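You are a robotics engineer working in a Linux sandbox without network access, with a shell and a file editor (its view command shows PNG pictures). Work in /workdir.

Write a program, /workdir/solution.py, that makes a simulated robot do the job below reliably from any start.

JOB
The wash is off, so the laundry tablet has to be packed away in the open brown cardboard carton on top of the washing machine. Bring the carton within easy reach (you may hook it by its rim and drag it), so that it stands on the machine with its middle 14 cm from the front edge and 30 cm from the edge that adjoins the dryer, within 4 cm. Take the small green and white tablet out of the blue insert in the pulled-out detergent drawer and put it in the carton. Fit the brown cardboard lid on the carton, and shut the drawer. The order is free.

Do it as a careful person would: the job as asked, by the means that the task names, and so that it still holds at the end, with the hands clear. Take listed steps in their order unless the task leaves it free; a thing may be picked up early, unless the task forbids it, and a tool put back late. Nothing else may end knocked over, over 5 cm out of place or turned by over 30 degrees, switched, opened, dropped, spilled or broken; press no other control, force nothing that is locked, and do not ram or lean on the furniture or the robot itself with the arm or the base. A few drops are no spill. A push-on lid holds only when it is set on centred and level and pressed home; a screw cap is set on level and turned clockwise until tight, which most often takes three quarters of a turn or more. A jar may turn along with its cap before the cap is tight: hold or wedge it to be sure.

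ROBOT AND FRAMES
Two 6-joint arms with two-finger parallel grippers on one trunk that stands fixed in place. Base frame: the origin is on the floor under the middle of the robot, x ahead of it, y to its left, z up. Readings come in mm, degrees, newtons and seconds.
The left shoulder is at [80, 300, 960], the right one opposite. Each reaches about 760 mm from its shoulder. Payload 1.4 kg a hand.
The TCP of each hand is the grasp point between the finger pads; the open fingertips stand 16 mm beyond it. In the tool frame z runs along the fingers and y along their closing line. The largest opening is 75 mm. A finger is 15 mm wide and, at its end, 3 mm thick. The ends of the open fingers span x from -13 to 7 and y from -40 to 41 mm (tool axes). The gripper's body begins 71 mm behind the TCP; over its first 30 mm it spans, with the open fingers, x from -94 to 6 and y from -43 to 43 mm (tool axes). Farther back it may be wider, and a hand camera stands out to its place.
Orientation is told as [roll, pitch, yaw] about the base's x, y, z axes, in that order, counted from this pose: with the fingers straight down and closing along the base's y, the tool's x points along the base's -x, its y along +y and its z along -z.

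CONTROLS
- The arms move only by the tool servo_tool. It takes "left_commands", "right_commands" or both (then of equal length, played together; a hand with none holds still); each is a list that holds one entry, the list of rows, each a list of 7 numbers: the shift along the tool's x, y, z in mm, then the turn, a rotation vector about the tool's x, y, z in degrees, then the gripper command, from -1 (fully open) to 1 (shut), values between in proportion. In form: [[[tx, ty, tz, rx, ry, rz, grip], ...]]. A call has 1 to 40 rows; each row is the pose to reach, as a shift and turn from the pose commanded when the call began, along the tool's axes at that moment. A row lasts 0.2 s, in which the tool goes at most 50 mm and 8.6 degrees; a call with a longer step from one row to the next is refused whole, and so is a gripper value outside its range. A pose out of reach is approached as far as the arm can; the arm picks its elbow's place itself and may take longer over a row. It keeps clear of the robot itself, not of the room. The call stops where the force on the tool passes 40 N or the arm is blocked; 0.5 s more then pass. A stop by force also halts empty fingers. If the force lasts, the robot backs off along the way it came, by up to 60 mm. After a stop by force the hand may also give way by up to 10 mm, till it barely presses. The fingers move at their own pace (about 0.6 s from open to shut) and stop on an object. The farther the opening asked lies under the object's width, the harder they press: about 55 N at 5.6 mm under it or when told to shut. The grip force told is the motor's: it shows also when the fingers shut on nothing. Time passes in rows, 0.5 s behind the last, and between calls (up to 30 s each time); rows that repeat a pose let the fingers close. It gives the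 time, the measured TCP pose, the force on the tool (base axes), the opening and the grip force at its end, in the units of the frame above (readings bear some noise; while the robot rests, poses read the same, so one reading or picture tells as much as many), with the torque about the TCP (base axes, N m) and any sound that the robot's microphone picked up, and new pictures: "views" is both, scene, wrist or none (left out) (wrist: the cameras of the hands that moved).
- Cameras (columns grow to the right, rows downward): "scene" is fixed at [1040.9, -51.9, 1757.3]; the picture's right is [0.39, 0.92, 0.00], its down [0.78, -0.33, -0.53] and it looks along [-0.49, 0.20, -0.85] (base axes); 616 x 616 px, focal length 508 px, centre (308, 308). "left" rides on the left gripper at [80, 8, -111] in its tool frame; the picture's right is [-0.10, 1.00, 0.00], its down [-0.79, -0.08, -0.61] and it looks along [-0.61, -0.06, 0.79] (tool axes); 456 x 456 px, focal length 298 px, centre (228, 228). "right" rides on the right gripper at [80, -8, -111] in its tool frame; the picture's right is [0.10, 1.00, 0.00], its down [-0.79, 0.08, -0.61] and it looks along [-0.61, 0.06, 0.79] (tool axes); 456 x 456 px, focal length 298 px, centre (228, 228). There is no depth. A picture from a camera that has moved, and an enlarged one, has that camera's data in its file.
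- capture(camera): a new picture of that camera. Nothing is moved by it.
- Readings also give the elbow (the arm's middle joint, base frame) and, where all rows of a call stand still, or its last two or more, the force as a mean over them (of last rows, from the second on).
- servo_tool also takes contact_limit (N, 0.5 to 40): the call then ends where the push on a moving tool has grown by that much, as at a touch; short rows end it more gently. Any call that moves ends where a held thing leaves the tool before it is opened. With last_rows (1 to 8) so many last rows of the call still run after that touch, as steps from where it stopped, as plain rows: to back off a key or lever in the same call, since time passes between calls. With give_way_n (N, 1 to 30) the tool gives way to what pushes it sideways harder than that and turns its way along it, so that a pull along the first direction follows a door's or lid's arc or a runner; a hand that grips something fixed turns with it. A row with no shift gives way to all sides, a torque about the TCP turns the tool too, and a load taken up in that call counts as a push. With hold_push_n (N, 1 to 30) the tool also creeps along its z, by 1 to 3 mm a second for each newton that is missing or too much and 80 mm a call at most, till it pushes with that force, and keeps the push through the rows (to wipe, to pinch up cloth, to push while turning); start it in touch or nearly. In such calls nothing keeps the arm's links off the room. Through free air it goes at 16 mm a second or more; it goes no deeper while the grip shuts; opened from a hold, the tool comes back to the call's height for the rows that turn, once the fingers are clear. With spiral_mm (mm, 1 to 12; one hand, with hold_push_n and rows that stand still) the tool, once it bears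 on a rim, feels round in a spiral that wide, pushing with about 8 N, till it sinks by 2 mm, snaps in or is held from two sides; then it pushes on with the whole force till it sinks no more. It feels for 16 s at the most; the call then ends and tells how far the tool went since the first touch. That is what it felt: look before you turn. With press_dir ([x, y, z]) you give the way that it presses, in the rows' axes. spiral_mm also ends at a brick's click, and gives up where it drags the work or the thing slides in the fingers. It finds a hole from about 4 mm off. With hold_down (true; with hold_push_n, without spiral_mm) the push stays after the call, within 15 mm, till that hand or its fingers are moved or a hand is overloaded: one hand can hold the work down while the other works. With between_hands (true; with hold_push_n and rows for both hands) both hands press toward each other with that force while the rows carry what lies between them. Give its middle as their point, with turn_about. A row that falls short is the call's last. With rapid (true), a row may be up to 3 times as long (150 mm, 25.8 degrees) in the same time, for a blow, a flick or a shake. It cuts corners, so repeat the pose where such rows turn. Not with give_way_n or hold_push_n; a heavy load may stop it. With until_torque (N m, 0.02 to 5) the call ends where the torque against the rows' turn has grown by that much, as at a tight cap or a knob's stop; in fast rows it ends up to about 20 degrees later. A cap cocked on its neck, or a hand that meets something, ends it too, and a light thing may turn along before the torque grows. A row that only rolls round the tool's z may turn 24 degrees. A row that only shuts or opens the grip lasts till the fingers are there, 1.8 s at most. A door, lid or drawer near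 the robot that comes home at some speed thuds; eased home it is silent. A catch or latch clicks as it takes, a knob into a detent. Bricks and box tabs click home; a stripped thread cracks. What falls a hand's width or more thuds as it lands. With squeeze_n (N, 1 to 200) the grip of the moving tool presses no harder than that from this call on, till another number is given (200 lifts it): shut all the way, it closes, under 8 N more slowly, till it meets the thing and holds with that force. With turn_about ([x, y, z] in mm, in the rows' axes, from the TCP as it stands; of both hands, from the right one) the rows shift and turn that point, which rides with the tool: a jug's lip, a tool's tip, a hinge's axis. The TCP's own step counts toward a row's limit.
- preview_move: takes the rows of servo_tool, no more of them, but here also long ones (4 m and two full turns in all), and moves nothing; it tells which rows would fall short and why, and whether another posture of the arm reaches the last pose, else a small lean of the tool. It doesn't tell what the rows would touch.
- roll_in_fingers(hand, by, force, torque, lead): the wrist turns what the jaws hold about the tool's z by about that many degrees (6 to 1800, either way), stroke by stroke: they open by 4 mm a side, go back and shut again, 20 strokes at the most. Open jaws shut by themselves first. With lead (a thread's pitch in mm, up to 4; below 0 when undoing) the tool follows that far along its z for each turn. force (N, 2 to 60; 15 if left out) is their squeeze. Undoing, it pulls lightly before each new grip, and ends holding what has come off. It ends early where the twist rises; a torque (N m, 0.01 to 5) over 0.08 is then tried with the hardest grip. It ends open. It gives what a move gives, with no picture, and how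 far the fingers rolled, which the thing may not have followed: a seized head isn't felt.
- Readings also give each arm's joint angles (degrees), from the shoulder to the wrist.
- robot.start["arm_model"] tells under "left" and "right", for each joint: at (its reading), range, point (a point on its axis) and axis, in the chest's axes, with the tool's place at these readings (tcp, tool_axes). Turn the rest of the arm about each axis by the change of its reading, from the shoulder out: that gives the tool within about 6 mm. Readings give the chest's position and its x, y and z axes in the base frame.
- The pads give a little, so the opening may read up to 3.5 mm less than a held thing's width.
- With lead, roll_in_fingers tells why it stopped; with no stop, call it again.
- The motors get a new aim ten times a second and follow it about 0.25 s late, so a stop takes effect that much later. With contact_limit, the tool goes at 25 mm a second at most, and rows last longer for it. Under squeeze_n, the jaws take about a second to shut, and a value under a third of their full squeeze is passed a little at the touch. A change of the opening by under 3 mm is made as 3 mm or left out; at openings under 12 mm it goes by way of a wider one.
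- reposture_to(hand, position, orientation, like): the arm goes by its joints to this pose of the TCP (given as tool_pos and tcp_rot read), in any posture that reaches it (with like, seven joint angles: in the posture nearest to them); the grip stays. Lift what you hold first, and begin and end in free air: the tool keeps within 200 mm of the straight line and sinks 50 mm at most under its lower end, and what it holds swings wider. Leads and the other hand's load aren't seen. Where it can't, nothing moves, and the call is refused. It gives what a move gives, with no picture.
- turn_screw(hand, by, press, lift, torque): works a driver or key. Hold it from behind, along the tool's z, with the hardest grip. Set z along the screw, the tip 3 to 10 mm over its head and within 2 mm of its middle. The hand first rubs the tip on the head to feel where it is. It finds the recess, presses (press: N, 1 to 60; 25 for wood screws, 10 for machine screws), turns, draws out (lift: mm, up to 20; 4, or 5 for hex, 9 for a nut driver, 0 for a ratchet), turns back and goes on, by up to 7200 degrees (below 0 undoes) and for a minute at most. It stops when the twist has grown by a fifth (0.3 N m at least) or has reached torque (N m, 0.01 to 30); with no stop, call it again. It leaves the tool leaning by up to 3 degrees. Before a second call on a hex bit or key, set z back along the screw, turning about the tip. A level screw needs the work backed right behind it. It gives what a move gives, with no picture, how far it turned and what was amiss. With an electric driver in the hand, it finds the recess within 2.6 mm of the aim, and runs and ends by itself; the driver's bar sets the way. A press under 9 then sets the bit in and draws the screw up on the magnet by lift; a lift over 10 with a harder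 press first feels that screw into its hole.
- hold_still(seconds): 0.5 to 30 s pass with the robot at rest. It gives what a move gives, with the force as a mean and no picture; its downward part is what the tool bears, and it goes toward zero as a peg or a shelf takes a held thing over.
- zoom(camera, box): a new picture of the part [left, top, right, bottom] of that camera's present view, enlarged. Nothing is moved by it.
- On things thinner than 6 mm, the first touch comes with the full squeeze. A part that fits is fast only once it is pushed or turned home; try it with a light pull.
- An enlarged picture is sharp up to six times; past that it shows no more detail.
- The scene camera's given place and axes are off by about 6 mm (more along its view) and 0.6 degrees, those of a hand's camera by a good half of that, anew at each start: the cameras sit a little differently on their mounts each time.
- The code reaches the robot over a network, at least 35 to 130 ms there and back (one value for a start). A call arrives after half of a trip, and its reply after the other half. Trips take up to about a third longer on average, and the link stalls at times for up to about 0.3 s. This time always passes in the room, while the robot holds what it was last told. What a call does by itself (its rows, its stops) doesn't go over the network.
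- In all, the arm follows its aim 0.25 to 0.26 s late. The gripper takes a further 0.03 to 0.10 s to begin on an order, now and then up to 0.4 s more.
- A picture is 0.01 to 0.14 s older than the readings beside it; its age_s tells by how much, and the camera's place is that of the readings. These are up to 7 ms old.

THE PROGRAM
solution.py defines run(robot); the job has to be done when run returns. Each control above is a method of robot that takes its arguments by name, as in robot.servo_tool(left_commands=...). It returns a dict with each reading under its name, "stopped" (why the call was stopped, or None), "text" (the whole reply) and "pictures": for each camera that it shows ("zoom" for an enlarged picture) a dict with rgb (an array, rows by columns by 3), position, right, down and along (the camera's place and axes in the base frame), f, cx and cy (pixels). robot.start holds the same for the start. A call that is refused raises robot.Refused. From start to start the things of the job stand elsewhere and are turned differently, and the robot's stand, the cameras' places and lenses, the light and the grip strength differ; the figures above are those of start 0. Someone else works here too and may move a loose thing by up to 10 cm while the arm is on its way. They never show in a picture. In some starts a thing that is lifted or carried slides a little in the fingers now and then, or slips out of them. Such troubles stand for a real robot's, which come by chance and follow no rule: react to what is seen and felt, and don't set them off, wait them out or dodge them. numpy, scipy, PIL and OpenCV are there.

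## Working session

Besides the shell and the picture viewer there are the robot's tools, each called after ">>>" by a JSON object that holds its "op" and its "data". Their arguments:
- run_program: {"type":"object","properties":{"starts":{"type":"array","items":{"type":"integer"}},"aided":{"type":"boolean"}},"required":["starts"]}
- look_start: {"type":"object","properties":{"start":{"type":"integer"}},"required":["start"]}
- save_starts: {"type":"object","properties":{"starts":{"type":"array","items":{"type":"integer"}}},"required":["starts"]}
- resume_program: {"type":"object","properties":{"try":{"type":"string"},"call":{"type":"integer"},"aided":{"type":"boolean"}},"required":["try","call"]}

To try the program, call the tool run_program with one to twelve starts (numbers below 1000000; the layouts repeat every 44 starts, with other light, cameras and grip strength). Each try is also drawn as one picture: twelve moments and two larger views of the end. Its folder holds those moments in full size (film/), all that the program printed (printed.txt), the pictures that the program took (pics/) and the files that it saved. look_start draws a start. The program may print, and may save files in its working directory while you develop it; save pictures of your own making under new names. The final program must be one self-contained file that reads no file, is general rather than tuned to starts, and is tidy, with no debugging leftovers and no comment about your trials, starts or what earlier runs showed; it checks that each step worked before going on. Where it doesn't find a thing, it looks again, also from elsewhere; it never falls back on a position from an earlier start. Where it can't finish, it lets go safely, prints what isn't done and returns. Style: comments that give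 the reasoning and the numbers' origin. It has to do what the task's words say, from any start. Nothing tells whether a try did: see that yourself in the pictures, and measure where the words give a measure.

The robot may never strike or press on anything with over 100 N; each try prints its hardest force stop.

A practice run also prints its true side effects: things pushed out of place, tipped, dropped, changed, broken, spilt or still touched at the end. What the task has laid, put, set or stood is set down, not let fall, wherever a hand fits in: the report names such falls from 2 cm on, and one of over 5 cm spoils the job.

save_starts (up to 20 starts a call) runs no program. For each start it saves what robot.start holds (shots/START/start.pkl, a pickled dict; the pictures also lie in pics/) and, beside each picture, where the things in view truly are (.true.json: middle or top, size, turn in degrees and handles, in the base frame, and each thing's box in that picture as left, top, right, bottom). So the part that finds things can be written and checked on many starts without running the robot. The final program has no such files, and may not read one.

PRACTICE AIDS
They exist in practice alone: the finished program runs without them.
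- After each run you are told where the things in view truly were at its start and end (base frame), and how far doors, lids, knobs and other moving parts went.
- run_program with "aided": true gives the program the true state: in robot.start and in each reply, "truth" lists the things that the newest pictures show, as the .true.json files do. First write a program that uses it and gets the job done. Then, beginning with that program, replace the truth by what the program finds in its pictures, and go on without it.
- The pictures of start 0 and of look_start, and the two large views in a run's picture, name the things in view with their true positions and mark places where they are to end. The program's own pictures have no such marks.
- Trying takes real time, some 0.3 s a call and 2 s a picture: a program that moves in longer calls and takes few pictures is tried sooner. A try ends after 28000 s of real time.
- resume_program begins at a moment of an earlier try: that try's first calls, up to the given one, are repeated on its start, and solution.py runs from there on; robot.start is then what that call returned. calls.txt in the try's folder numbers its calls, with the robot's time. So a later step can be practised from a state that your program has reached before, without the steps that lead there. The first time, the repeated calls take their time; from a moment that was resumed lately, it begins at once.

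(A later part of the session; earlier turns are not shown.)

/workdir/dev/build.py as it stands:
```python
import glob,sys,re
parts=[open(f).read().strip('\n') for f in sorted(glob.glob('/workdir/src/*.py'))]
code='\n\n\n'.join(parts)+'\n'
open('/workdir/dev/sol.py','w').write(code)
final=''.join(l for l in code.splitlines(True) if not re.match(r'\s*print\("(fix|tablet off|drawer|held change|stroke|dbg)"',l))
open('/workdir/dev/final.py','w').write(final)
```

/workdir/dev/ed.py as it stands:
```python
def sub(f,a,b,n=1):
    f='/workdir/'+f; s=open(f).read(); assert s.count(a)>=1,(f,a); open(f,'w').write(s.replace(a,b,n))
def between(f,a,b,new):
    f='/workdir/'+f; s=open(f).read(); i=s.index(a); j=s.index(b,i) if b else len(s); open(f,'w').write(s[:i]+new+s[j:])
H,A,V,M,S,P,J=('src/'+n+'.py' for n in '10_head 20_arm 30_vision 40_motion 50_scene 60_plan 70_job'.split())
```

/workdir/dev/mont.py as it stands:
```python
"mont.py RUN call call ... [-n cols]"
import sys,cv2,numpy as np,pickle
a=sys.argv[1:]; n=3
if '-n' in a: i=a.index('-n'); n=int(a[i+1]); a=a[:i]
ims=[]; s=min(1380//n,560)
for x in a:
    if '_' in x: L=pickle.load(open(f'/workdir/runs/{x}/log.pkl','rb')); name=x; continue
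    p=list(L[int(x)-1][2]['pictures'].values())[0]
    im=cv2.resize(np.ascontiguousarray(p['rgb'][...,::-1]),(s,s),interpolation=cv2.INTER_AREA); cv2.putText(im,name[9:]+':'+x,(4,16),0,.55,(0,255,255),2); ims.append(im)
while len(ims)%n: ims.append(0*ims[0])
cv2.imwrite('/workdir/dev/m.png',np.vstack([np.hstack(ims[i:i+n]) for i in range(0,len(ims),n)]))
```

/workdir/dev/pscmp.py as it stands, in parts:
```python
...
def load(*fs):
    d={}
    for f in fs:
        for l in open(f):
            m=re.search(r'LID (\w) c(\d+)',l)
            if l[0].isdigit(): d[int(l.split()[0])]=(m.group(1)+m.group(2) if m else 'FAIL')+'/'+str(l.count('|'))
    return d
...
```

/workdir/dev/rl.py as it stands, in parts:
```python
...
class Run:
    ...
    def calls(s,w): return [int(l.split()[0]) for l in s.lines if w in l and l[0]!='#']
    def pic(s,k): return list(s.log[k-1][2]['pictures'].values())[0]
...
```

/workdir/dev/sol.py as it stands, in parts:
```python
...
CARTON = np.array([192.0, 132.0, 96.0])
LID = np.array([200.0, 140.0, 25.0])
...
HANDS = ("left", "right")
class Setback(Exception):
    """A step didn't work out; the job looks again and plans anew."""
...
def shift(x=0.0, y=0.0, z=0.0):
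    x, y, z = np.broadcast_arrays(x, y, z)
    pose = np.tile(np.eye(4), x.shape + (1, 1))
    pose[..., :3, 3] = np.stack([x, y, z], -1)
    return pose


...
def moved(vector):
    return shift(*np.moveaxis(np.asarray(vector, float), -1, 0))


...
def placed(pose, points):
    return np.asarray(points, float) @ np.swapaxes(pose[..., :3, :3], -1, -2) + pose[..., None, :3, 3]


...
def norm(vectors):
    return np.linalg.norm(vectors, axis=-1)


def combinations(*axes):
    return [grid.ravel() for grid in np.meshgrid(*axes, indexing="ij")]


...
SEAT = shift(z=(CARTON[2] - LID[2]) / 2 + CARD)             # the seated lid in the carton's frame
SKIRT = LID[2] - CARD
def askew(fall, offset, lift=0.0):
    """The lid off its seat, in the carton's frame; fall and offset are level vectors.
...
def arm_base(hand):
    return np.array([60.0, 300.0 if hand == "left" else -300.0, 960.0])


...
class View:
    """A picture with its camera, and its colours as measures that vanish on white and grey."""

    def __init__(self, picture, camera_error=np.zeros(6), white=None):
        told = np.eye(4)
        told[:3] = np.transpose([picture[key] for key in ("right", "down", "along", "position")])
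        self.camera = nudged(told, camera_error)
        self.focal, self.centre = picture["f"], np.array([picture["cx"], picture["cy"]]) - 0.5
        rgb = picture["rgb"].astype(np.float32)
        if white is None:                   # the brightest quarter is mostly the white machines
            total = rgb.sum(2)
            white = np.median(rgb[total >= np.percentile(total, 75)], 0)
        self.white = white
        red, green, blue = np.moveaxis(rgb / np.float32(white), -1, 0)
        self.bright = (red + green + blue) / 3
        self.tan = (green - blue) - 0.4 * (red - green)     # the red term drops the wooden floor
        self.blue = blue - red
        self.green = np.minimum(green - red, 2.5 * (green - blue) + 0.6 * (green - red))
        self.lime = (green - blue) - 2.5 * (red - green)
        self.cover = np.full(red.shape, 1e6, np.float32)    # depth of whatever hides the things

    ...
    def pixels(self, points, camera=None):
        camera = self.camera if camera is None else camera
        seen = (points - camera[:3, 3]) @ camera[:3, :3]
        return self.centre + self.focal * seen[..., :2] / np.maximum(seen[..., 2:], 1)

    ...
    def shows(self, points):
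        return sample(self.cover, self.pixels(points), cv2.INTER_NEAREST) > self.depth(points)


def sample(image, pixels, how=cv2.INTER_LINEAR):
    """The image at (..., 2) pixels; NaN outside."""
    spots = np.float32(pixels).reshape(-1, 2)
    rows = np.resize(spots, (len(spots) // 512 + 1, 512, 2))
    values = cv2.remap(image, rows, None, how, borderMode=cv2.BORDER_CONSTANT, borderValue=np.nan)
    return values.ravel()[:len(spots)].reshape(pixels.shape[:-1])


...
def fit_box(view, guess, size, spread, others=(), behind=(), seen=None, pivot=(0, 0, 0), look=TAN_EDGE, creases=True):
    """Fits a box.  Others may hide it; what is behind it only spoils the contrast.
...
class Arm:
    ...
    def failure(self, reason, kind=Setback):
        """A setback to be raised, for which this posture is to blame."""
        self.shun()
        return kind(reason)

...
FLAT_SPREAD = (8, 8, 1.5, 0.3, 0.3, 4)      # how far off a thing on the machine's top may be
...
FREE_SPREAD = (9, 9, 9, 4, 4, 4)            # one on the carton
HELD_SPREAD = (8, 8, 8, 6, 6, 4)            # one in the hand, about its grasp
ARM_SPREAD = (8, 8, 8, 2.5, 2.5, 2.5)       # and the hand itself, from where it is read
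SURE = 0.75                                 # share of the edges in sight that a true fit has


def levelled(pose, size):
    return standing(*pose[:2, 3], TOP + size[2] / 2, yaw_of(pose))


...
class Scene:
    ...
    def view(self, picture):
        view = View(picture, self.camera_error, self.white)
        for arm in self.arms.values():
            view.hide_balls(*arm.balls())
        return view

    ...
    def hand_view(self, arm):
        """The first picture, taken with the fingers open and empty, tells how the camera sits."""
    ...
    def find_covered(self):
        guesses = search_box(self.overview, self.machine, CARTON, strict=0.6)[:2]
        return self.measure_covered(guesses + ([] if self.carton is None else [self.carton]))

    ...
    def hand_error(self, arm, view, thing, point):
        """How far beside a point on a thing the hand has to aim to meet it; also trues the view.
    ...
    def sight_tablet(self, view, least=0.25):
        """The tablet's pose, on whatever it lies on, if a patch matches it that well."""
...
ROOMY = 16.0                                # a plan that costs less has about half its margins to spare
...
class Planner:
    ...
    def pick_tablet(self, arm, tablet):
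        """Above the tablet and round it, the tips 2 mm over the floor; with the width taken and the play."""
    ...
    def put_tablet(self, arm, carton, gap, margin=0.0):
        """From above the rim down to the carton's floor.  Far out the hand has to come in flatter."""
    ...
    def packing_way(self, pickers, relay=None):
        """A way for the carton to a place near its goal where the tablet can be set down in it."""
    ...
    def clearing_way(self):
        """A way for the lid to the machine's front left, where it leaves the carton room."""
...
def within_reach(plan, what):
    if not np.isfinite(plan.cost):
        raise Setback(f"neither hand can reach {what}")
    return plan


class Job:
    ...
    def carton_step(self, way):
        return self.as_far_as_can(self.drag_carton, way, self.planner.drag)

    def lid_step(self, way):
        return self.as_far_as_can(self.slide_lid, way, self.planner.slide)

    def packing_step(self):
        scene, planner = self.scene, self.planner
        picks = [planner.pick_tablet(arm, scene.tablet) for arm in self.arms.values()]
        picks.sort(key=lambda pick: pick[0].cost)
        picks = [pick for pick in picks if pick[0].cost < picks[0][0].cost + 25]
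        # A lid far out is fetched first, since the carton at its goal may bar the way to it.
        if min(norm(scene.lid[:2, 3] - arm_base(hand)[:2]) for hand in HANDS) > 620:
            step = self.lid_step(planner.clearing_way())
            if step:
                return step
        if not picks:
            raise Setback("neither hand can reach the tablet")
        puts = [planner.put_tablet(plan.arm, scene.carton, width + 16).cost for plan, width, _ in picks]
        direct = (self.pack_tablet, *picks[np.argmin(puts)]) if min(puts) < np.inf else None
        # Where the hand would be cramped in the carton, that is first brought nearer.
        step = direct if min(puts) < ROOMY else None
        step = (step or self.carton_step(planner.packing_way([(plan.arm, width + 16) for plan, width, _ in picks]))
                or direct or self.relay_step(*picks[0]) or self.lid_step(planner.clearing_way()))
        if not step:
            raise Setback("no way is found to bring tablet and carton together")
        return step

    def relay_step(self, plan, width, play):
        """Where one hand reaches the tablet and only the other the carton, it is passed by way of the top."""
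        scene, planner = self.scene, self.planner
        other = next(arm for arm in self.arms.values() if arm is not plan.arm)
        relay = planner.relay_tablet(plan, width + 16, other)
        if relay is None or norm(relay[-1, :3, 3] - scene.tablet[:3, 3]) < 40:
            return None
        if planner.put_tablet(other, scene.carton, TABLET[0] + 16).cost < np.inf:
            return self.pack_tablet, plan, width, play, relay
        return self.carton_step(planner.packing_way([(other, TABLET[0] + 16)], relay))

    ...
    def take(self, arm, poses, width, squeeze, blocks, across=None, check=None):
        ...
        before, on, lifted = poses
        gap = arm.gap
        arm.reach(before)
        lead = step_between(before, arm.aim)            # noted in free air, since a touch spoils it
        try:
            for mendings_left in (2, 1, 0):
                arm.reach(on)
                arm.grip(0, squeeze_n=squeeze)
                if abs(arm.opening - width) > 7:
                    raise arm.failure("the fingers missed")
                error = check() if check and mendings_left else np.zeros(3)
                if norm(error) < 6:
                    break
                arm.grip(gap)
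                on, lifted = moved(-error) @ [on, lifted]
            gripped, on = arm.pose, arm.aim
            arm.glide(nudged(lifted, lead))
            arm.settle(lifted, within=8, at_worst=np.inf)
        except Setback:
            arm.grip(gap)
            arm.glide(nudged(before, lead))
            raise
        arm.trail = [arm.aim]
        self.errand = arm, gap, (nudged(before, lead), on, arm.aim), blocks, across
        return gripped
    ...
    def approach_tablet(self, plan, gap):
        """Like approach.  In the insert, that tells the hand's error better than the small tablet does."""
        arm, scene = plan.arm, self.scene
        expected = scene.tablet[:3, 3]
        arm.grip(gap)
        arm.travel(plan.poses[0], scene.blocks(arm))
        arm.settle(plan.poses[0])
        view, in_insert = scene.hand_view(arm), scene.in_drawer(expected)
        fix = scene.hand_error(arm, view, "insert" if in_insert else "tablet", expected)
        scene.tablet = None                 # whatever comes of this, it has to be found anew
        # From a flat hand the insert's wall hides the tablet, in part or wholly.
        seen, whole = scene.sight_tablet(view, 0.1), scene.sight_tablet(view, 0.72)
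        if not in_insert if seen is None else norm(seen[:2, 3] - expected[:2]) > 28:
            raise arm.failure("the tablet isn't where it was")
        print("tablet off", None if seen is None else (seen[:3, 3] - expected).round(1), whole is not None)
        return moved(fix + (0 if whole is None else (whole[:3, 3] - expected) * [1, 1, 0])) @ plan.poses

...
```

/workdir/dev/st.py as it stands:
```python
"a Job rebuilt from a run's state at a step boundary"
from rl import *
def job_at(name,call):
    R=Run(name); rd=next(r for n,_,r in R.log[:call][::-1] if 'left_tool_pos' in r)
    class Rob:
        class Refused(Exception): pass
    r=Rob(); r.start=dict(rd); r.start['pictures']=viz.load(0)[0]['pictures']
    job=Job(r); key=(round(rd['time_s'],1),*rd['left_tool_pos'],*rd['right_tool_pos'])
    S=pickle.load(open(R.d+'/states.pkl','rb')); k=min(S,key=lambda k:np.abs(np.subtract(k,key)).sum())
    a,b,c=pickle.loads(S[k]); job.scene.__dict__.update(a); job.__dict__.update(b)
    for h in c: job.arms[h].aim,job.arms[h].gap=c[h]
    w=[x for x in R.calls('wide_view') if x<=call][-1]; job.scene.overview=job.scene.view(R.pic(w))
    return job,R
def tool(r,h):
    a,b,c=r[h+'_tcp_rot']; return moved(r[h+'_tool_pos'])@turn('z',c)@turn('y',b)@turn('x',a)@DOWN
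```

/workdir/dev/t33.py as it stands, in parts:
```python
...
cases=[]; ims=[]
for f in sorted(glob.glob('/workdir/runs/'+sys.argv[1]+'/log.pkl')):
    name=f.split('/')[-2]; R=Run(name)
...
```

View /workdir/dev/m.png

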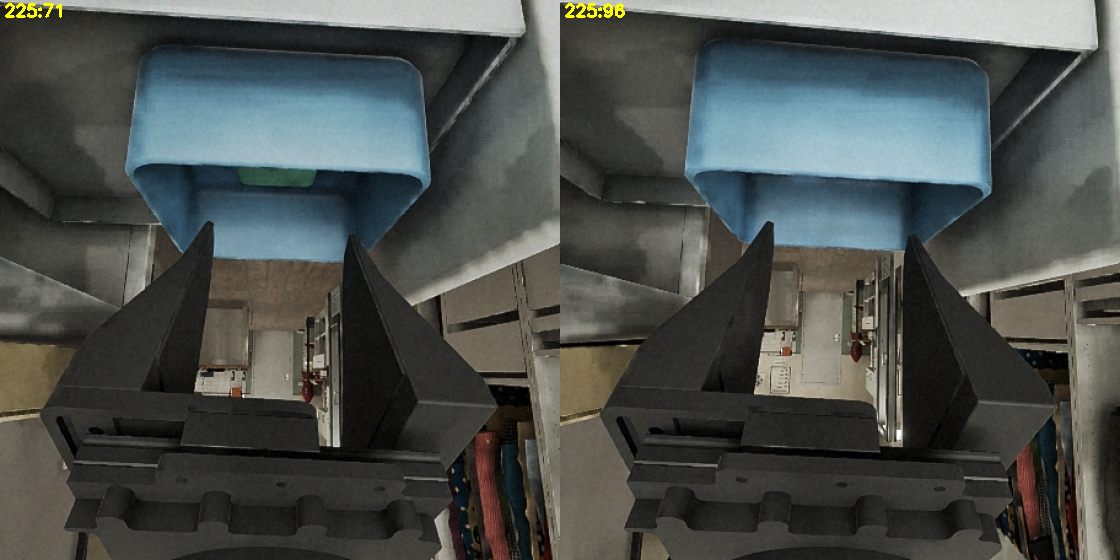

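```bash
cd /workdir/dev; cat > t43.py <<'EOF'
from st import *
import sol
for name,c0 in (('041_start225',67),('041_start222',36)):
    j,R=job_at(name,c0); sc=j.scene
    k=[x for x in R.calls('approach_tablet.hand_view') if x>c0][0]
    j.link.readings=R.log[k-2][2]; j.link.robot.capture=lambda camera: R.log[k-1][2]
    arm=j.arms['right']; v=sc.hand_view(arm); e=sc.tablet[:3,3]
    sc.hand_error(arm,v,'insert',e)
    old=sol.fit_tablet
    def f(*a): r=old(*a); print('  fit',a[2],(r[0][:3,3]-e).round(),round(r[1],2)); return r
    sol.fit_tablet=f; sc.sight_tablet(v,0.1); sol.fit_tablet=old; print(name,k)
EOF
OMP_NUM_THREADS=1 python3 t43.py; sed -n '/^def fit_tablet/,/^def /p' ../src/30_vision.py; grep -n "^INSERT\|^TABLET" ../src/10_head.py; python3 mont.py 041_start222 40; sed -n '/^19[0-9] /p' ../runs/041_start241/trace.txt | cut -c1-200
```

```text
fix insert 0.82 [8. 5. 0.]
  fit 745.0 [28. 27.  0.] 0.55
041_start225 71
fix insert 0.59 [-2.  9. -1.]
  fit 745.0 [ 1. 43.  0.] 0.52
041_start222 40
def fit_tablet(view, patch, floor):
    """The tablet's pose on a floor, from the patch that its green half makes in the picture.

    One that has fallen may lie on any of its long faces.  Also gives the match between the patch
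    and the green that this pose would show, which is about 0.8 for a tablet in full sight.
    """
    cells = np.stack(combinations(*(np.arange(1 - side / 2, side / 2, 2) for side in TABLET)), -1)      # 2 mm cubes
    faces = np.sign(cells) * (np.abs(cells) > TABLET / 2 - 2)
    cells, faces = (part[(cells[:, 2] > 0) & faces.any(1)] for part in (cells, faces))
    roll, yaw = combinations((0, 90, 180, 270), np.arange(0, 180, 2))
    axes, heights = turn("z", yaw) @ turn("x", roll), floor + np.where(roll % 180, TABLET[1], TABLET[2]) / 2
    spot = view.on_level(patch.mean(0), floor + TABLET[2])
    sight, cell = (view.eye - spot) @ axes[:, :3, :3] / view.depth(spot), 2 * view.focal / view.depth(spot)
    areas = np.maximum(faces * sight[:, None], 0).sum(-1) * cell ** 2
    middles = np.einsum("pn,pni->pi", areas, placed(axes, cells)) / areas.sum(-1)[:, None]
    poses = moved(view.on_level(patch.mean(0), (heights + middles[:, 2])[:, None]) - middles) @ axes
    mask = np.zeros(view.cover.shape, np.float32)
    mask[tuple(patch.astype(int).T[::-1])] = 1
    mask = cv2.GaussianBlur(mask, (0, 0), 1.5 * cell)       # else all that fits inside would do alike
    common = (areas * np.nan_to_num(sample(mask, view.pixels(placed(poses, cells))))).sum(-1)
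    match = common / (areas.sum(-1) + len(patch) - common)
    best = np.argmax(match + 0.1 * (roll == 0))
    return poses[best], match[best]


def machine_edges(eye):
33:TABLET = np.array([40.0, 28.0, 18.0])
34:INSERT = np.array([110.0, 110.0, 46.0])
45:INSERT_FLOOR, INSERT_RIM, INSERT_HALF = 745.0, 745.0 + INSERT[2], INSERT[0] / 2
190 put_lid_on.lay_lid.reach.settle.glide.play l x1 t259.5 [522.2, 537.2, 949.4] [90.9, 9.4, -18.5] F[5.0, 1.2, -3.1] gap 24.4 17.7   carton ([428.0, 618.0, 898.0], -168.0, 0) tablet ([444.0, 642.0, 8
191 put_lid_on.lay_lid.glide.play l x7 t261.5 [505.0, 534.3, 945.0] [95.0, 3.0, -17.0] F[1.3, 1.0, 3.7] gap 24.4 18.5   carton ([412.0, 617.0, 898.0], -170.0, 0) tablet ([430.0, 641.0, 862.0], 7.0, 0)
192 put_lid_on.grip.play l x1 t262.9 [506.2, 534.0, 946.1] [95.0, 3.2, -17.4] F[0.4, -0.5, 1.5] gap 75.0 0.1   lid ([417.0, 588.0, 944.0], 10.0, 12)
193 put_lid_on.glide.play l x7 t264.9 [505.7, 487.0, 930.0] [94.0, 2.9, -15.6] F[-7.1, 1.3, 4.8] gap 75.0 0.2  
194 stand_back.travel.play l x29 t271.3 [271.4, 377.0, 1232.1] [0.8, -59.9, 19.6] F[0.2, -0.8, -3.4] gap 75.0 0.1  
195 survey.wide_view 
196 survey.<genexpr>.find_covered.measure_covered.close_view 
197 stand_back.travel.play l x4 t275.0 [329.4, 398.9, 1169.6] [-0.1, -45.0, 20.2] F[-0.9, -1.0, -3.7] gap 75.0 0.0  
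198 stand_back.travel.play r x6 t276.8 [223.0, -436.4, 1088.5] [-0.1, -35.2, -40.1] F[1.4, 0.7, 3.2] gap 0.0 40.4  
199 survey.wide_view 
```

View /workdir/dev/m.png

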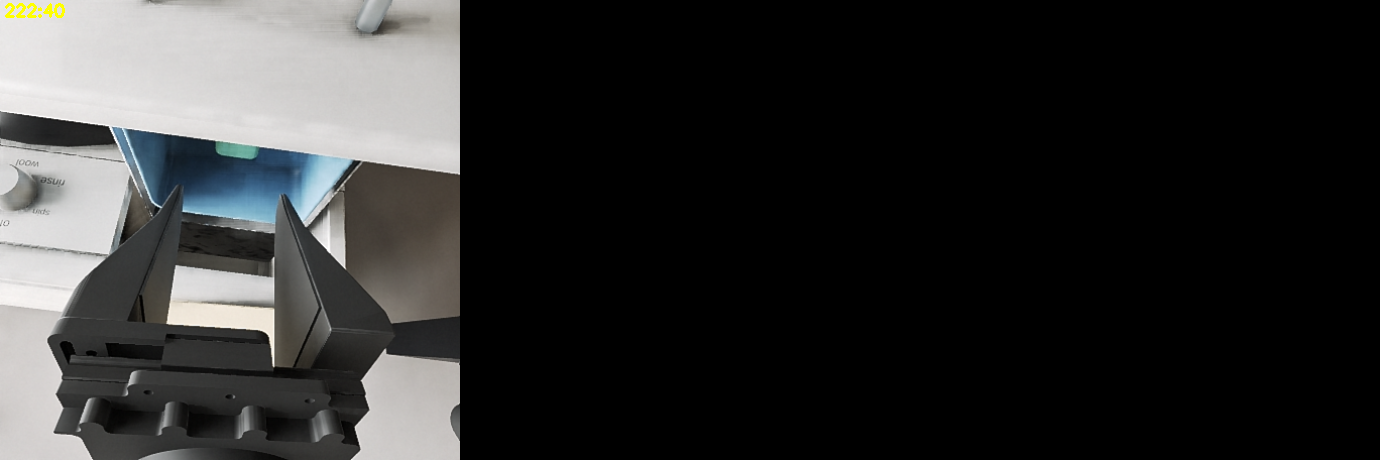

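```bash
cd /workdir/dev; cat > e1.py <<'EOF'
from ed import *
between(J,'    def packing_step','    def relay_step','''    def packing_step(self):
        scene, planner = self.scene, self.planner
        # A lid far out is fetched first, since the carton at its goal may bar the way to it.
        if min(norm(scene.lid[:2, 3] - arm_base(hand)[:2]) for hand in HANDS) > 620:
            step = self.lid_step(planner.clearing_way())
            if step:
                return step
        better, worse = sorted((planner.pick_tablet(arm, scene.tablet) for arm in self.arms.values()),
                               key=lambda pick: pick[0].cost)
        within_reach(better[0], "the tablet")
        # A hand that is far more cramped at the tablet than the other one is the last resort.
        step = None if worse[0].cost < better[0].cost + 25 else self.tablet_step([better])
        if not step and worse[0].cost < np.inf:
            step = self.tablet_step([better, worse])
        step = step or self.lid_step(planner.clearing_way())
        if not step:
            raise Setback("no way is found to bring tablet and carton together")
        return step

    def tablet_step(self, picks):
        scene, planner = self.scene, self.planner
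        puts = [planner.put_tablet(plan.arm, scene.carton, width + 16).cost for plan, width, _ in picks]
        direct = (self.pack_tablet, *picks[np.argmin(puts)]) if min(puts) < np.inf else None
        if min(puts) < ROOMY:
            return direct
        # Where the hand would be cramped in the carton, that is first brought nearer.
        return (self.carton_step(planner.packing_way([(plan.arm, width + 16) for plan, width, _ in picks]))
                or direct or self.relay_step(*picks[0]))

''')
sub(J,'''        # From a flat hand the insert's wall hides the tablet, in part or wholly.
        seen, whole = scene.sight_tablet(view, 0.1), scene.sight_tablet(view, 0.72)
''','''        # From a flat hand the insert's wall hides the tablet, and a part of it doesn't tell its place.
        whole = scene.sight_tablet(view, 0.72)
        seen = whole if in_insert else scene.sight_tablet(view, 0.1)
''')
sub(J,'''                if abs(arm.opening - width) > 7:
                    raise arm.failure("the fingers missed")
                error''','''                error''')
sub(J,'''            gripped, on = arm.pose, arm.aim
''','''            if abs(arm.opening - width) > 7:
                raise arm.failure("the fingers missed")
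            gripped, on = arm.pose, arm.aim
''')
EOF
python3 e1.py; python3 build.py; python3 mont.py 041_start241 195 196 200 -n 3; sed -n '/def survey/,/def measure(/p' ../src/50_scene.py
```

```text
    def survey(self):
        """Finds the things in the whole picture and measures them in enlarged ones."""
        self.wide_view()
        self.sight_soap()
        # What held before is tried first, since a shut carton may pass for an open one.
        attempts = (self.find_covered, self.find_apart) if self.covered else (self.find_apart, self.find_covered)
        if not any(attempt() for attempt in attempts):
            raise Unseen("the carton and the lid aren't both to be seen")

    def find_apart(self):
        """Measures carton and lid where each stands on the machine; tells whether they do."""
        rough_carton, rough_lid = self.sight_boxes()
        if rough_carton is None or rough_lid is None:
            return False
        carton = self.measure(rough_carton, CARTON, FLAT_SPREAD, [(rough_lid, LID)])
        lid = self.measure(rough_lid, LID, FLAT_SPREAD, [(rough_carton, CARTON)])
        if lid is None:                     # it may have tipped over an edge
            lid = self.measure(rough_lid, LID, FREE_SPREAD, [(rough_carton, CARTON)])
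        if carton is None or lid is None:
            return False
        self.carton, self.lid = levelled(carton, CARTON), levelled(lid, LID)
        return True

    def find_covered(self):
        guesses = search_box(self.overview, self.machine, CARTON, strict=0.6)[:2]
        return self.measure_covered(guesses + ([] if self.carton is None else [self.carton]))

    def measure_covered(self, guesses):
        """Measures a lid on the carton, seated or askew, and the carton by what shows below it."""
        if not guesses:
            return False
        view = self.close_view(guesses[0][:3, 3] + [0, 0, 20], 195)
        lid = self.fit_on_top(view, guesses)
        if lid is None:
            return False
        carton, support, _ = max((fit_box(view, guess, CARTON, FLAT_SPREAD, [(lid, LID)])
                                  for guess in [*guesses, levelled(lid, CARTON)]), key=lambda fit: fit[1])
        if support >= SURE - 0.15:
            self.carton, self.lid = levelled(carton, CARTON), lid
        return support >= SURE - 0.15

    def fit_on_top(self, view, cartons):
        """The lid's pose, tried from all the ways it may lie on a carton that stands about there."""
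        ways = np.stack(combinations((0, -1, 1), (0, -1, 1), (0,)), -1)
        starts = [*askew(SKIRT * ways, 17 * ways), *askew(SKIRT * ways[1:], 40 * ways[1:]), shift(z=SKIRT) @ SEAT]
        fits = [fit_box(view, carton @ start, LID, FREE_SPREAD, behind=[(carton, CARTON)])
                for carton in cartons for start in starts]
        x, y = combinations(*(np.linspace(-0.42, 0.42, 12) * side for side in LID[:2]))
        for lid, support, _ in sorted(fits, key=lambda fit: -fit[1]):
            # An open carton has nearly the outline of a shut one, but a dark inside.
            spots = placed(lid, np.stack([x, y, 0 * x + LID[2] / 2], -1))
            face = sample(view.bright, view.pixels(spots[view.shows(spots)]))
            if support >= SURE and len(face) and np.percentile(face, 10) > 0.7 * np.percentile(face, 90):
                return lid
        return None

    @property
    def covered(self):
        return self.lid is not None and self.lid[2, 3] > RIM - 2 * LID[2]

    def low_sides(self):
        """The carton's sides toward which the lid slopes; a skirt on the rim makes 7 degrees or more."""
        normal = (inverse(self.carton) @ self.lid)[:3, 2]
        return [np.sign(normal[i]) * np.eye(3)[i] for i in (0, 1) if abs(normal[i]) > np.sin(np.radians(3.3))]

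    @property
    def seated(self):
        return self.covered and not self.low_sides() and self.lid[2, 3] < (self.carton @ SEAT)[2, 3] + SKIRT / 2

    def measure(self, guess, size, spread, others=(), behind=()):
```

View /workdir/dev/m.png

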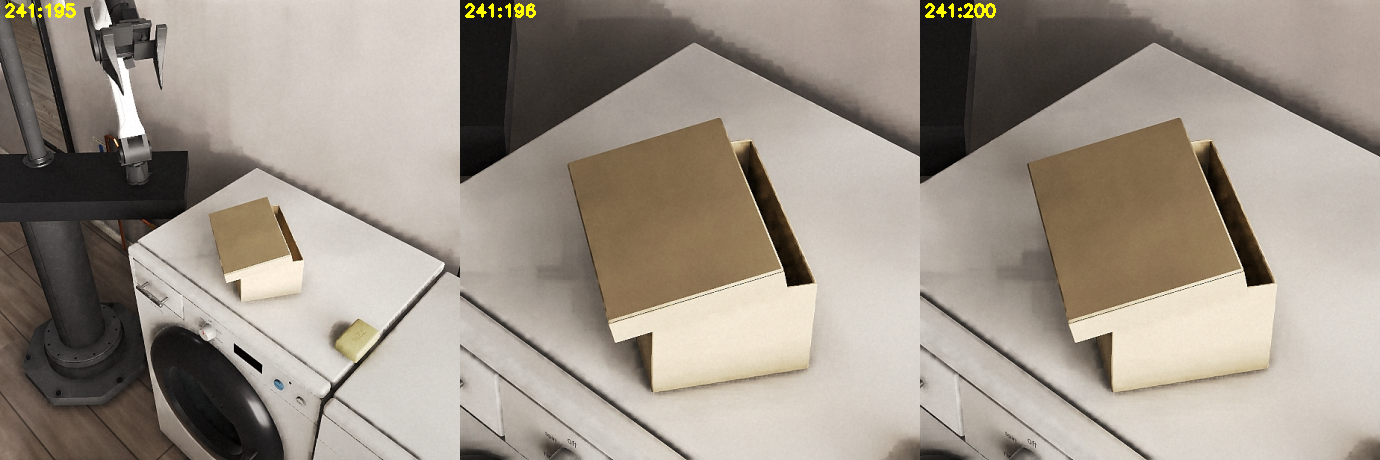

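```bash
cd /workdir/dev; cat > t44.py <<'EOF'
"evenness of a lid's top against an open carton's inside"
from st import *
x, y = combinations(*(np.linspace(-0.42, 0.42, 12) * side for side in LID[:2]))
def stats(view,lid):
    spots = placed(lid, np.stack([x, y, 0 * x + LID[2] / 2], -1)); ok=view.shows(spots)
    f=sample(view.bright, view.pixels(spots[ok])); 
    if ok.sum()<20: return None
    A=np.stack([x,y,1+0*x],-1)[ok]; l=np.log(f); r=l-A@np.linalg.lstsq(A,l,rcond=None)[0]
    return np.percentile(f,10)/np.percentile(f,90), r.std()
L=[];O=[]
for f in sorted(glob.glob('/workdir/runs/'+sys.argv[1]+'/log.pkl')):
    name=f.split('/')[-2]; R=Run(name)
    try: st=[pickle.loads(v)[0] for v in pickle.load(open(R.d+'/states.pkl','rb')).values()]
    except Exception: continue
    bs=[int(l[3:l.index(']')]) for l in R.lines if l.startswith('# [')]
    if len(bs)!=len(st): 
        if '241' not in name: continue
    for b,s in zip(bs,st):
        if s['lid'][2,3]>900:
            k=[c for c in R.calls('measure_covered.close_view') if c<=b]
            if not k: continue
            v=View(R.pic(k[-1]),s['camera_error'],s['white']); r=stats(v,s['lid']); r and L.append((*r,name,b))
        else:
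            k=[c for c in R.calls('find_apart.measure') if c<=b]
            if len(k)<2: continue
            v=View(R.pic(k[-2]),s['camera_error'],s['white']); r=stats(v,s['carton']@SEAT); r and O.append((*r,name,b))
print(len(L),len(O))
for i in (0,1):
    for n,S in (('lid',L),('open',O)):
        S=sorted(S,key=lambda r:r[i]*(1 if (i==0)==(n=='lid') else -1)); print(n,[(round(float(r[0]),2),round(float(r[1]),3),r[2][1:3]+':'+r[2][9:]) for r in S[:10]])
EOF
OMP_NUM_THREADS=1 python3 t44.py '0[34][0-9]_*'
```

```text
177 365
lid [(0.79, 0.032, '35:111'), (0.8, 0.036, '38:213'), (0.82, 0.026, '35:121'), (0.84, 0.026, '36:165'), (0.85, 0.029, '41:241'), (0.85, 0.028, '38:213'), (0.85, 0.027, '36:154'), (0.86, 0.026, '39:213'), (0.86, 0.032, '38:212'), (0.87, 0.017, '36:161')]
open [(0.43, 0.219, '39:207'), (0.42, 0.248, '38:207'), (0.41, 0.201, '35:124'), (0.41, 0.201, '35:124'), (0.41, 0.203, '35:124'), (0.41, 0.203, '35:124'), (0.4, 0.21, '35:124'), (0.4, 0.257, '41:218'), (0.4, 0.209, '35:124'), (0.39, 0.228, '41:218')]
lid [(0.89, 0.04, '38:203'), (0.89, 0.039, '38:210'), (0.8, 0.036, '38:213'), (0.91, 0.033, '38:203'), (0.92, 0.033, '38:203'), (0.86, 0.032, '38:212'), (0.92, 0.032, '41:226'), (0.79, 0.032, '35:111'), (0.92, 0.031, '41:226'), (0.9, 0.031, '38:203')]
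open [(0.41, 0.201, '35:124'), (0.41, 0.201, '35:124'), (0.41, 0.203, '35:124'), (0.41, 0.203, '35:124'), (0.39, 0.206, '35:124'), (0.4, 0.209, '35:124'), (0.4, 0.21, '35:124'), (0.43, 0.219, '39:207'), (0.38, 0.225, '35:124'), (0.39, 0.228, '41:218')]
```

```bash
cd /workdir/dev; cat > t45.py <<'EOF'
from st import *
import sol
j,R=job_at('041_start241',157); sc=j.scene
j2,_=job_at('041_start241',200); good=j2.scene.lid
j.link.readings=R.log[193][2]; sc.overview=sc.view(R.pic(195)); j.link.robot.zoom=lambda **k: R.log[195][2]
old=sol.fit_box; res=[]
def f(v,g,size,*a,**k):
    r=old(v,g,size,*a,**k); res.append((size[2],round(float(r[1]),2),(r[0][:3,3]-good[:3,3]).round(),(g[:3,3]-good[:3,3]).round())); return r
sol.fit_box=f
print(sc.find_covered(),SURE)
for r in sorted([r for r in res if r[0]<50],key=lambda r:-r[1])[:6]+[r for r in res if r[0]>50]: print(r)
print(old(sc.view(R.pic(196)),good,LID,FREE_SPREAD,behind=[(sc.carton,CARTON)])[1:],old(sc.view(R.pic(196)),good,LID,FREE_SPREAD,behind=[(j2.scene.carton,CARTON)])[1:])
EOF
OMP_NUM_THREADS=1 python3 t45.py; sed -n '/^def fit_box(/,/^def fit_box_loosely/p' ../src/30_vision.py;  sed -n '/^def fit_edges(/,/^def /p' ../src/30_vision.py; grep -n "^def \|^class " ../src/30_vision.py
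```

```text
False 0.75
(np.float64(25.0), 1.0, array([ 0., -0.,  0.]), array([-17.,   4.,  -0.]))
(np.float64(25.0), 1.0, array([ 1., -1.,  2.]), array([ -9., -16.,  -3.]))
(np.float64(25.0), 1.0, array([ 3., -0.,  2.]), array([16., 16., -0.]))
(np.float64(25.0), 0.99, array([-1., -0.,  1.]), array([-5., -2., 10.]))
(np.float64(25.0), 0.99, array([ 1., -0.,  2.]), array([-2., 13., 10.]))
(np.float64(25.0), 0.98, array([-6.,  0., -3.]), array([-20., -14.,   5.]))
(np.float64(96.0), 0.31, array([-14.,  18., -48.]), array([-24.,  19., -48.]))
(np.float64(96.0), 0.45, array([ -5.,  20., -47.]), array([  5.,  19., -48.]))
(np.float64(96.0), 0.43, array([ 12.,  33., -49.]), array([ 13.,  32., -48.]))
(np.float64(96.0), 0.58, array([ -6.,  10., -48.]), array([  0.,  -0., -48.]))
(np.float64(0.9868860180550539), np.float64(1.0)) (np.float64(0.9908897501706393), np.float64(1.0))
def fit_box(view, guess, size, spread, others=(), behind=(), seen=None, pivot=(0, 0, 0), look=TAN_EDGE, creases=True):
    """Fits a box.  Others may hide it; what is behind it only spoils the contrast.

    The spread counts about a pivot in the box's frame, and the edges in sight are those of the
    pose seen.  Gives the pose, the share of these that bear it out, and the share in sight.
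    """
    seen = guess if seen is None else seen
    ends, side, crease = box_sight(view.eye, seen, size)
    middles = view.pixels(ends.mean(1))

    def over(boxes):
        mask = np.zeros(view.cover.shape, np.float32)
        for box in boxes:
            mask[view.outline(*box)] = 1
        return sample(cv2.dilate(mask, np.ones((7, 7))), middles) > 0

    local, faint = placed(inverse(seen), ends), over(behind)
    level, foot = np.abs(local[:, 1, 2] - local[:, 0, 2]) < 1, local[:, 0, 2] < 1 - size[2] / 2
    local[crease, :, :2] *= 1 - 2 * BEVEL / size[:2]
    looks = np.where(((side == 0) | faint)[:, None], ANY_EDGE, np.outer(side, look))
    wanted = ((side != 0) | (crease & level & creases)) & ~(faint & level & foot)
    used = wanted & view.shows(ends).all(1) & ~over(others)
    if used.sum() < 6:
        return guess, 0.0, 0.0
    frame, local = guess @ moved(pivot), local[used] - pivot
    step, support = fit_edges(view, lambda x: view.pixels(placed(nudged(frame, x), local)), looks[used], spread)
    return nudged(frame, step) @ inverse(moved(pivot)), support.mean(), used.sum() / wanted.sum()


def fit_box_loosely(view, guess, size, spread, pivot, steps, **options):
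def fit_edges(view, project, looks, spread):
    """Finds the parameters that lay a model's edge pieces on the picture's edges.

    project gives the pieces' pixel ends for some parameters, and spread is how far from zero
    each parameter may well be.  Random draws find the right valley and ever narrower weighted
    least squares its bottom.  Gives the parameters and how well each piece is borne out (0 to 1).
    """
    spread = np.asarray(spread, float)
    unit, best = np.eye(len(spread)), np.zeros(len(spread))
    draws = np.random.default_rng(0).normal(size=(3000, len(spread))) * np.linspace(0, 1.3, 3000)[:, None]
    for coarse in (True, False, False):
        ends = project(best * spread)
        normals = edge_normals(ends)
        slopes = np.stack([100 * ((project((best + 0.01 * e) * spread) - ends).mean(1) * normals).sum(1)
                           for e in unit], 1)
        reach = np.clip(2.5 * norm(slopes).max(), 5, 70) if coarse else 5
        offsets = np.arange(-reach - 3, reach + 3, 0.5)
        strength = edge_strength(view, ends, looks, offsets)
        before, after = np.roll(strength, 1, 1), np.roll(strength, -1, 1)
        peak = (strength >= before) & (strength > after) & (strength > 0.25) & (np.abs(offsets) < reach + 1)
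        place = offsets + peak * 0.25 * (before - after) / np.minimum(before + after - 2 * strength, -1e-9)
        worth = peak * strength / (0.6 + strength)
        keep = np.argsort(-worth, 1)[:, :6]
        place, worth = np.take_along_axis(place, keep, 1), np.take_along_axis(worth, keep, 1)

        def pull(steps, width):
            miss = place - (steps @ slopes.T)[..., None]
            return worth * np.exp(-0.5 * (miss / width) ** 2)

        def merit(steps, width):
            return pull(steps, width).max(-1).sum(-1) - 0.5 * ((best + steps) ** 2).sum(-1)

        widest = max(reach / 8, 1.5)
        steps = draws[np.argsort(-merit(draws, widest))[:25]] if coarse else 0 * draws[:1]
        for width in np.geomspace(widest, 0.9, 12 if coarse else 4):
            weights = pull(steps, width)
            total = weights.sum(-1)
            aim = (weights * place).sum(-1) / (total + 1e-9)
            trust = total / (total + 0.2) / (0.6 * width) ** 2
            steps = np.linalg.solve(np.einsum("sn,ni,nj->sij", trust, slopes, slopes) + unit,
                                    ((trust * aim) @ slopes - best)[..., None])[..., 0]
        step = steps[np.argmax(merit(steps, 1.2))]
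        support = pull(step, 1.5).max(-1)
        best = best + step
    return best * spread, np.minimum(support / 0.45, 1)


def fit_box(view, guess, size, spread, others=(), behind=(), seen=None, pivot=(0, 0, 0), look=TAN_EDGE, creases=True):
12:class View:
81:def sample(image, pixels, how=cv2.INTER_LINEAR):
89:def blobs(mask):
96:def pieces(start, end, length=30.0):
104:def box_edges(size, length):
116:def box_sight(eye, poses, size):
126:def edge_normals(ends):
131:def edge_strength(view, ends, looks, offsets):
141:def fit_edges(view, project, looks, spread):
188:def fit_box(view, guess, size, spread, others=(), behind=(), seen=None, pivot=(0, 0, 0), look=TAN_EDGE, creases=True):
217:def fit_box_loosely(view, guess, size, spread, pivot, steps, **options):
232:def search_box(view, machine, size, others=(), strict=1.0):
261:def fit_tablet(view, patch, floor):
286:def machine_edges(eye):
310:def robot_edges(eye):
323:def find_mount(view, tool, gap):
337:def find_machine(view):
358:def calibrate(view, machine, boxes):
```

```bash
cd /workdir/dev; cat > e1.py <<'EOF'
from ed import *
sub(S,'''        carton, support, _ = max((fit_box(view, guess, CARTON, FLAT_SPREAD, [(lid, LID)])
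                                  for guess in [*guesses, levelled(lid, CARTON)]), key=lambda fit: fit[1])
''','''        guesses = [*guesses, *levelled(lid, CARTON) @ moved(22 * WAYS)]
        carton, support, _ = max((fit_box(view, guess, CARTON, FLAT_SPREAD, [(lid, LID)]) for guess in guesses),
                                 key=lambda fit: fit[1])
''')
sub(S,'''        ways = np.stack(combinations((0, -1, 1), (0, -1, 1), (0,)), -1)
        starts = [*askew(SKIRT * ways, 17 * ways), *askew(SKIRT * ways[1:], 40 * ways[1:]), shift(z=SKIRT) @ SEAT]
''','''        starts = [*askew(SKIRT * WAYS, 17 * WAYS), *askew(SKIRT * WAYS[1:], 40 * WAYS[1:]), shift(z=SKIRT) @ SEAT]
''')
sub(S,'> 0.7 * np.percentile(face, 90)','> 0.6 * np.percentile(face, 90)')
sub(S,'''# and the hand itself, from where it is read
''','''# and the hand itself, from where it is read
WAYS = np.stack(combinations((0, -1, 1), (0, -1, 1), (0,)), -1)     # a box's middle, sides and corners
''')
EOF
python3 e1.py; python3 build.py; OMP_NUM_THREADS=1 python3 t45.py
```

```text
True 0.75
(np.float64(25.0), 1.0, array([ 0., -0.,  0.]), array([-17.,   4.,  -0.]))
(np.float64(25.0), 1.0, array([ 1., -1.,  2.]), array([ -9., -16.,  -3.]))
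(np.float64(25.0), 1.0, array([ 3., -0.,  2.]), array([16., 16., -0.]))
(np.float64(25.0), 0.99, array([-1., -0.,  1.]), array([-5., -2., 10.]))
(np.float64(25.0), 0.99, array([ 1., -0.,  2.]), array([-2., 13., 10.]))
(np.float64(25.0), 0.98, array([-6.,  0., -3.]), array([-20., -14.,   5.]))
(np.float64(96.0), 0.31, array([-14.,  18., -48.]), array([-24.,  19., -48.]))
(np.float64(96.0), 0.45, array([ -5.,  20., -47.]), array([  5.,  19., -48.]))
(np.float64(96.0), 0.43, array([ 12.,  33., -49.]), array([ 13.,  32., -48.]))
(np.float64(96.0), 0.58, array([ -6.,  10., -48.]), array([  0.,  -0., -48.]))
(np.float64(96.0), 0.41, array([ -3.,  -7., -48.]), array([  4., -22., -48.]))
(np.float64(96.0), 0.97, array([-11.,  29., -49.]), array([ -4.,  22., -48.]))
(np.float64(96.0), 0.58, array([ -7.,  10., -49.]), array([-21.,  -4., -48.]))
(np.float64(96.0), 0.41, array([ -3.,  -7., -47.]), array([-18., -26., -48.]))
(np.float64(96.0), 0.91, array([-11.,  29., -49.]), array([-25.,  18., -48.]))
(np.float64(96.0), 0.28, array([ 29.,  18., -48.]), array([ 22.,   4., -48.]))
(np.float64(96.0), 0.25, array([ 23.,  -2., -48.]), array([ 26., -18., -48.]))
(np.float64(96.0), 0.43, array([ 16.,  34., -49.]), array([ 18.,  26., -48.]))
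(np.float64(0.9908897501706393), np.float64(1.0)) (np.float64(0.9908897501706393), np.float64(1.0))
```

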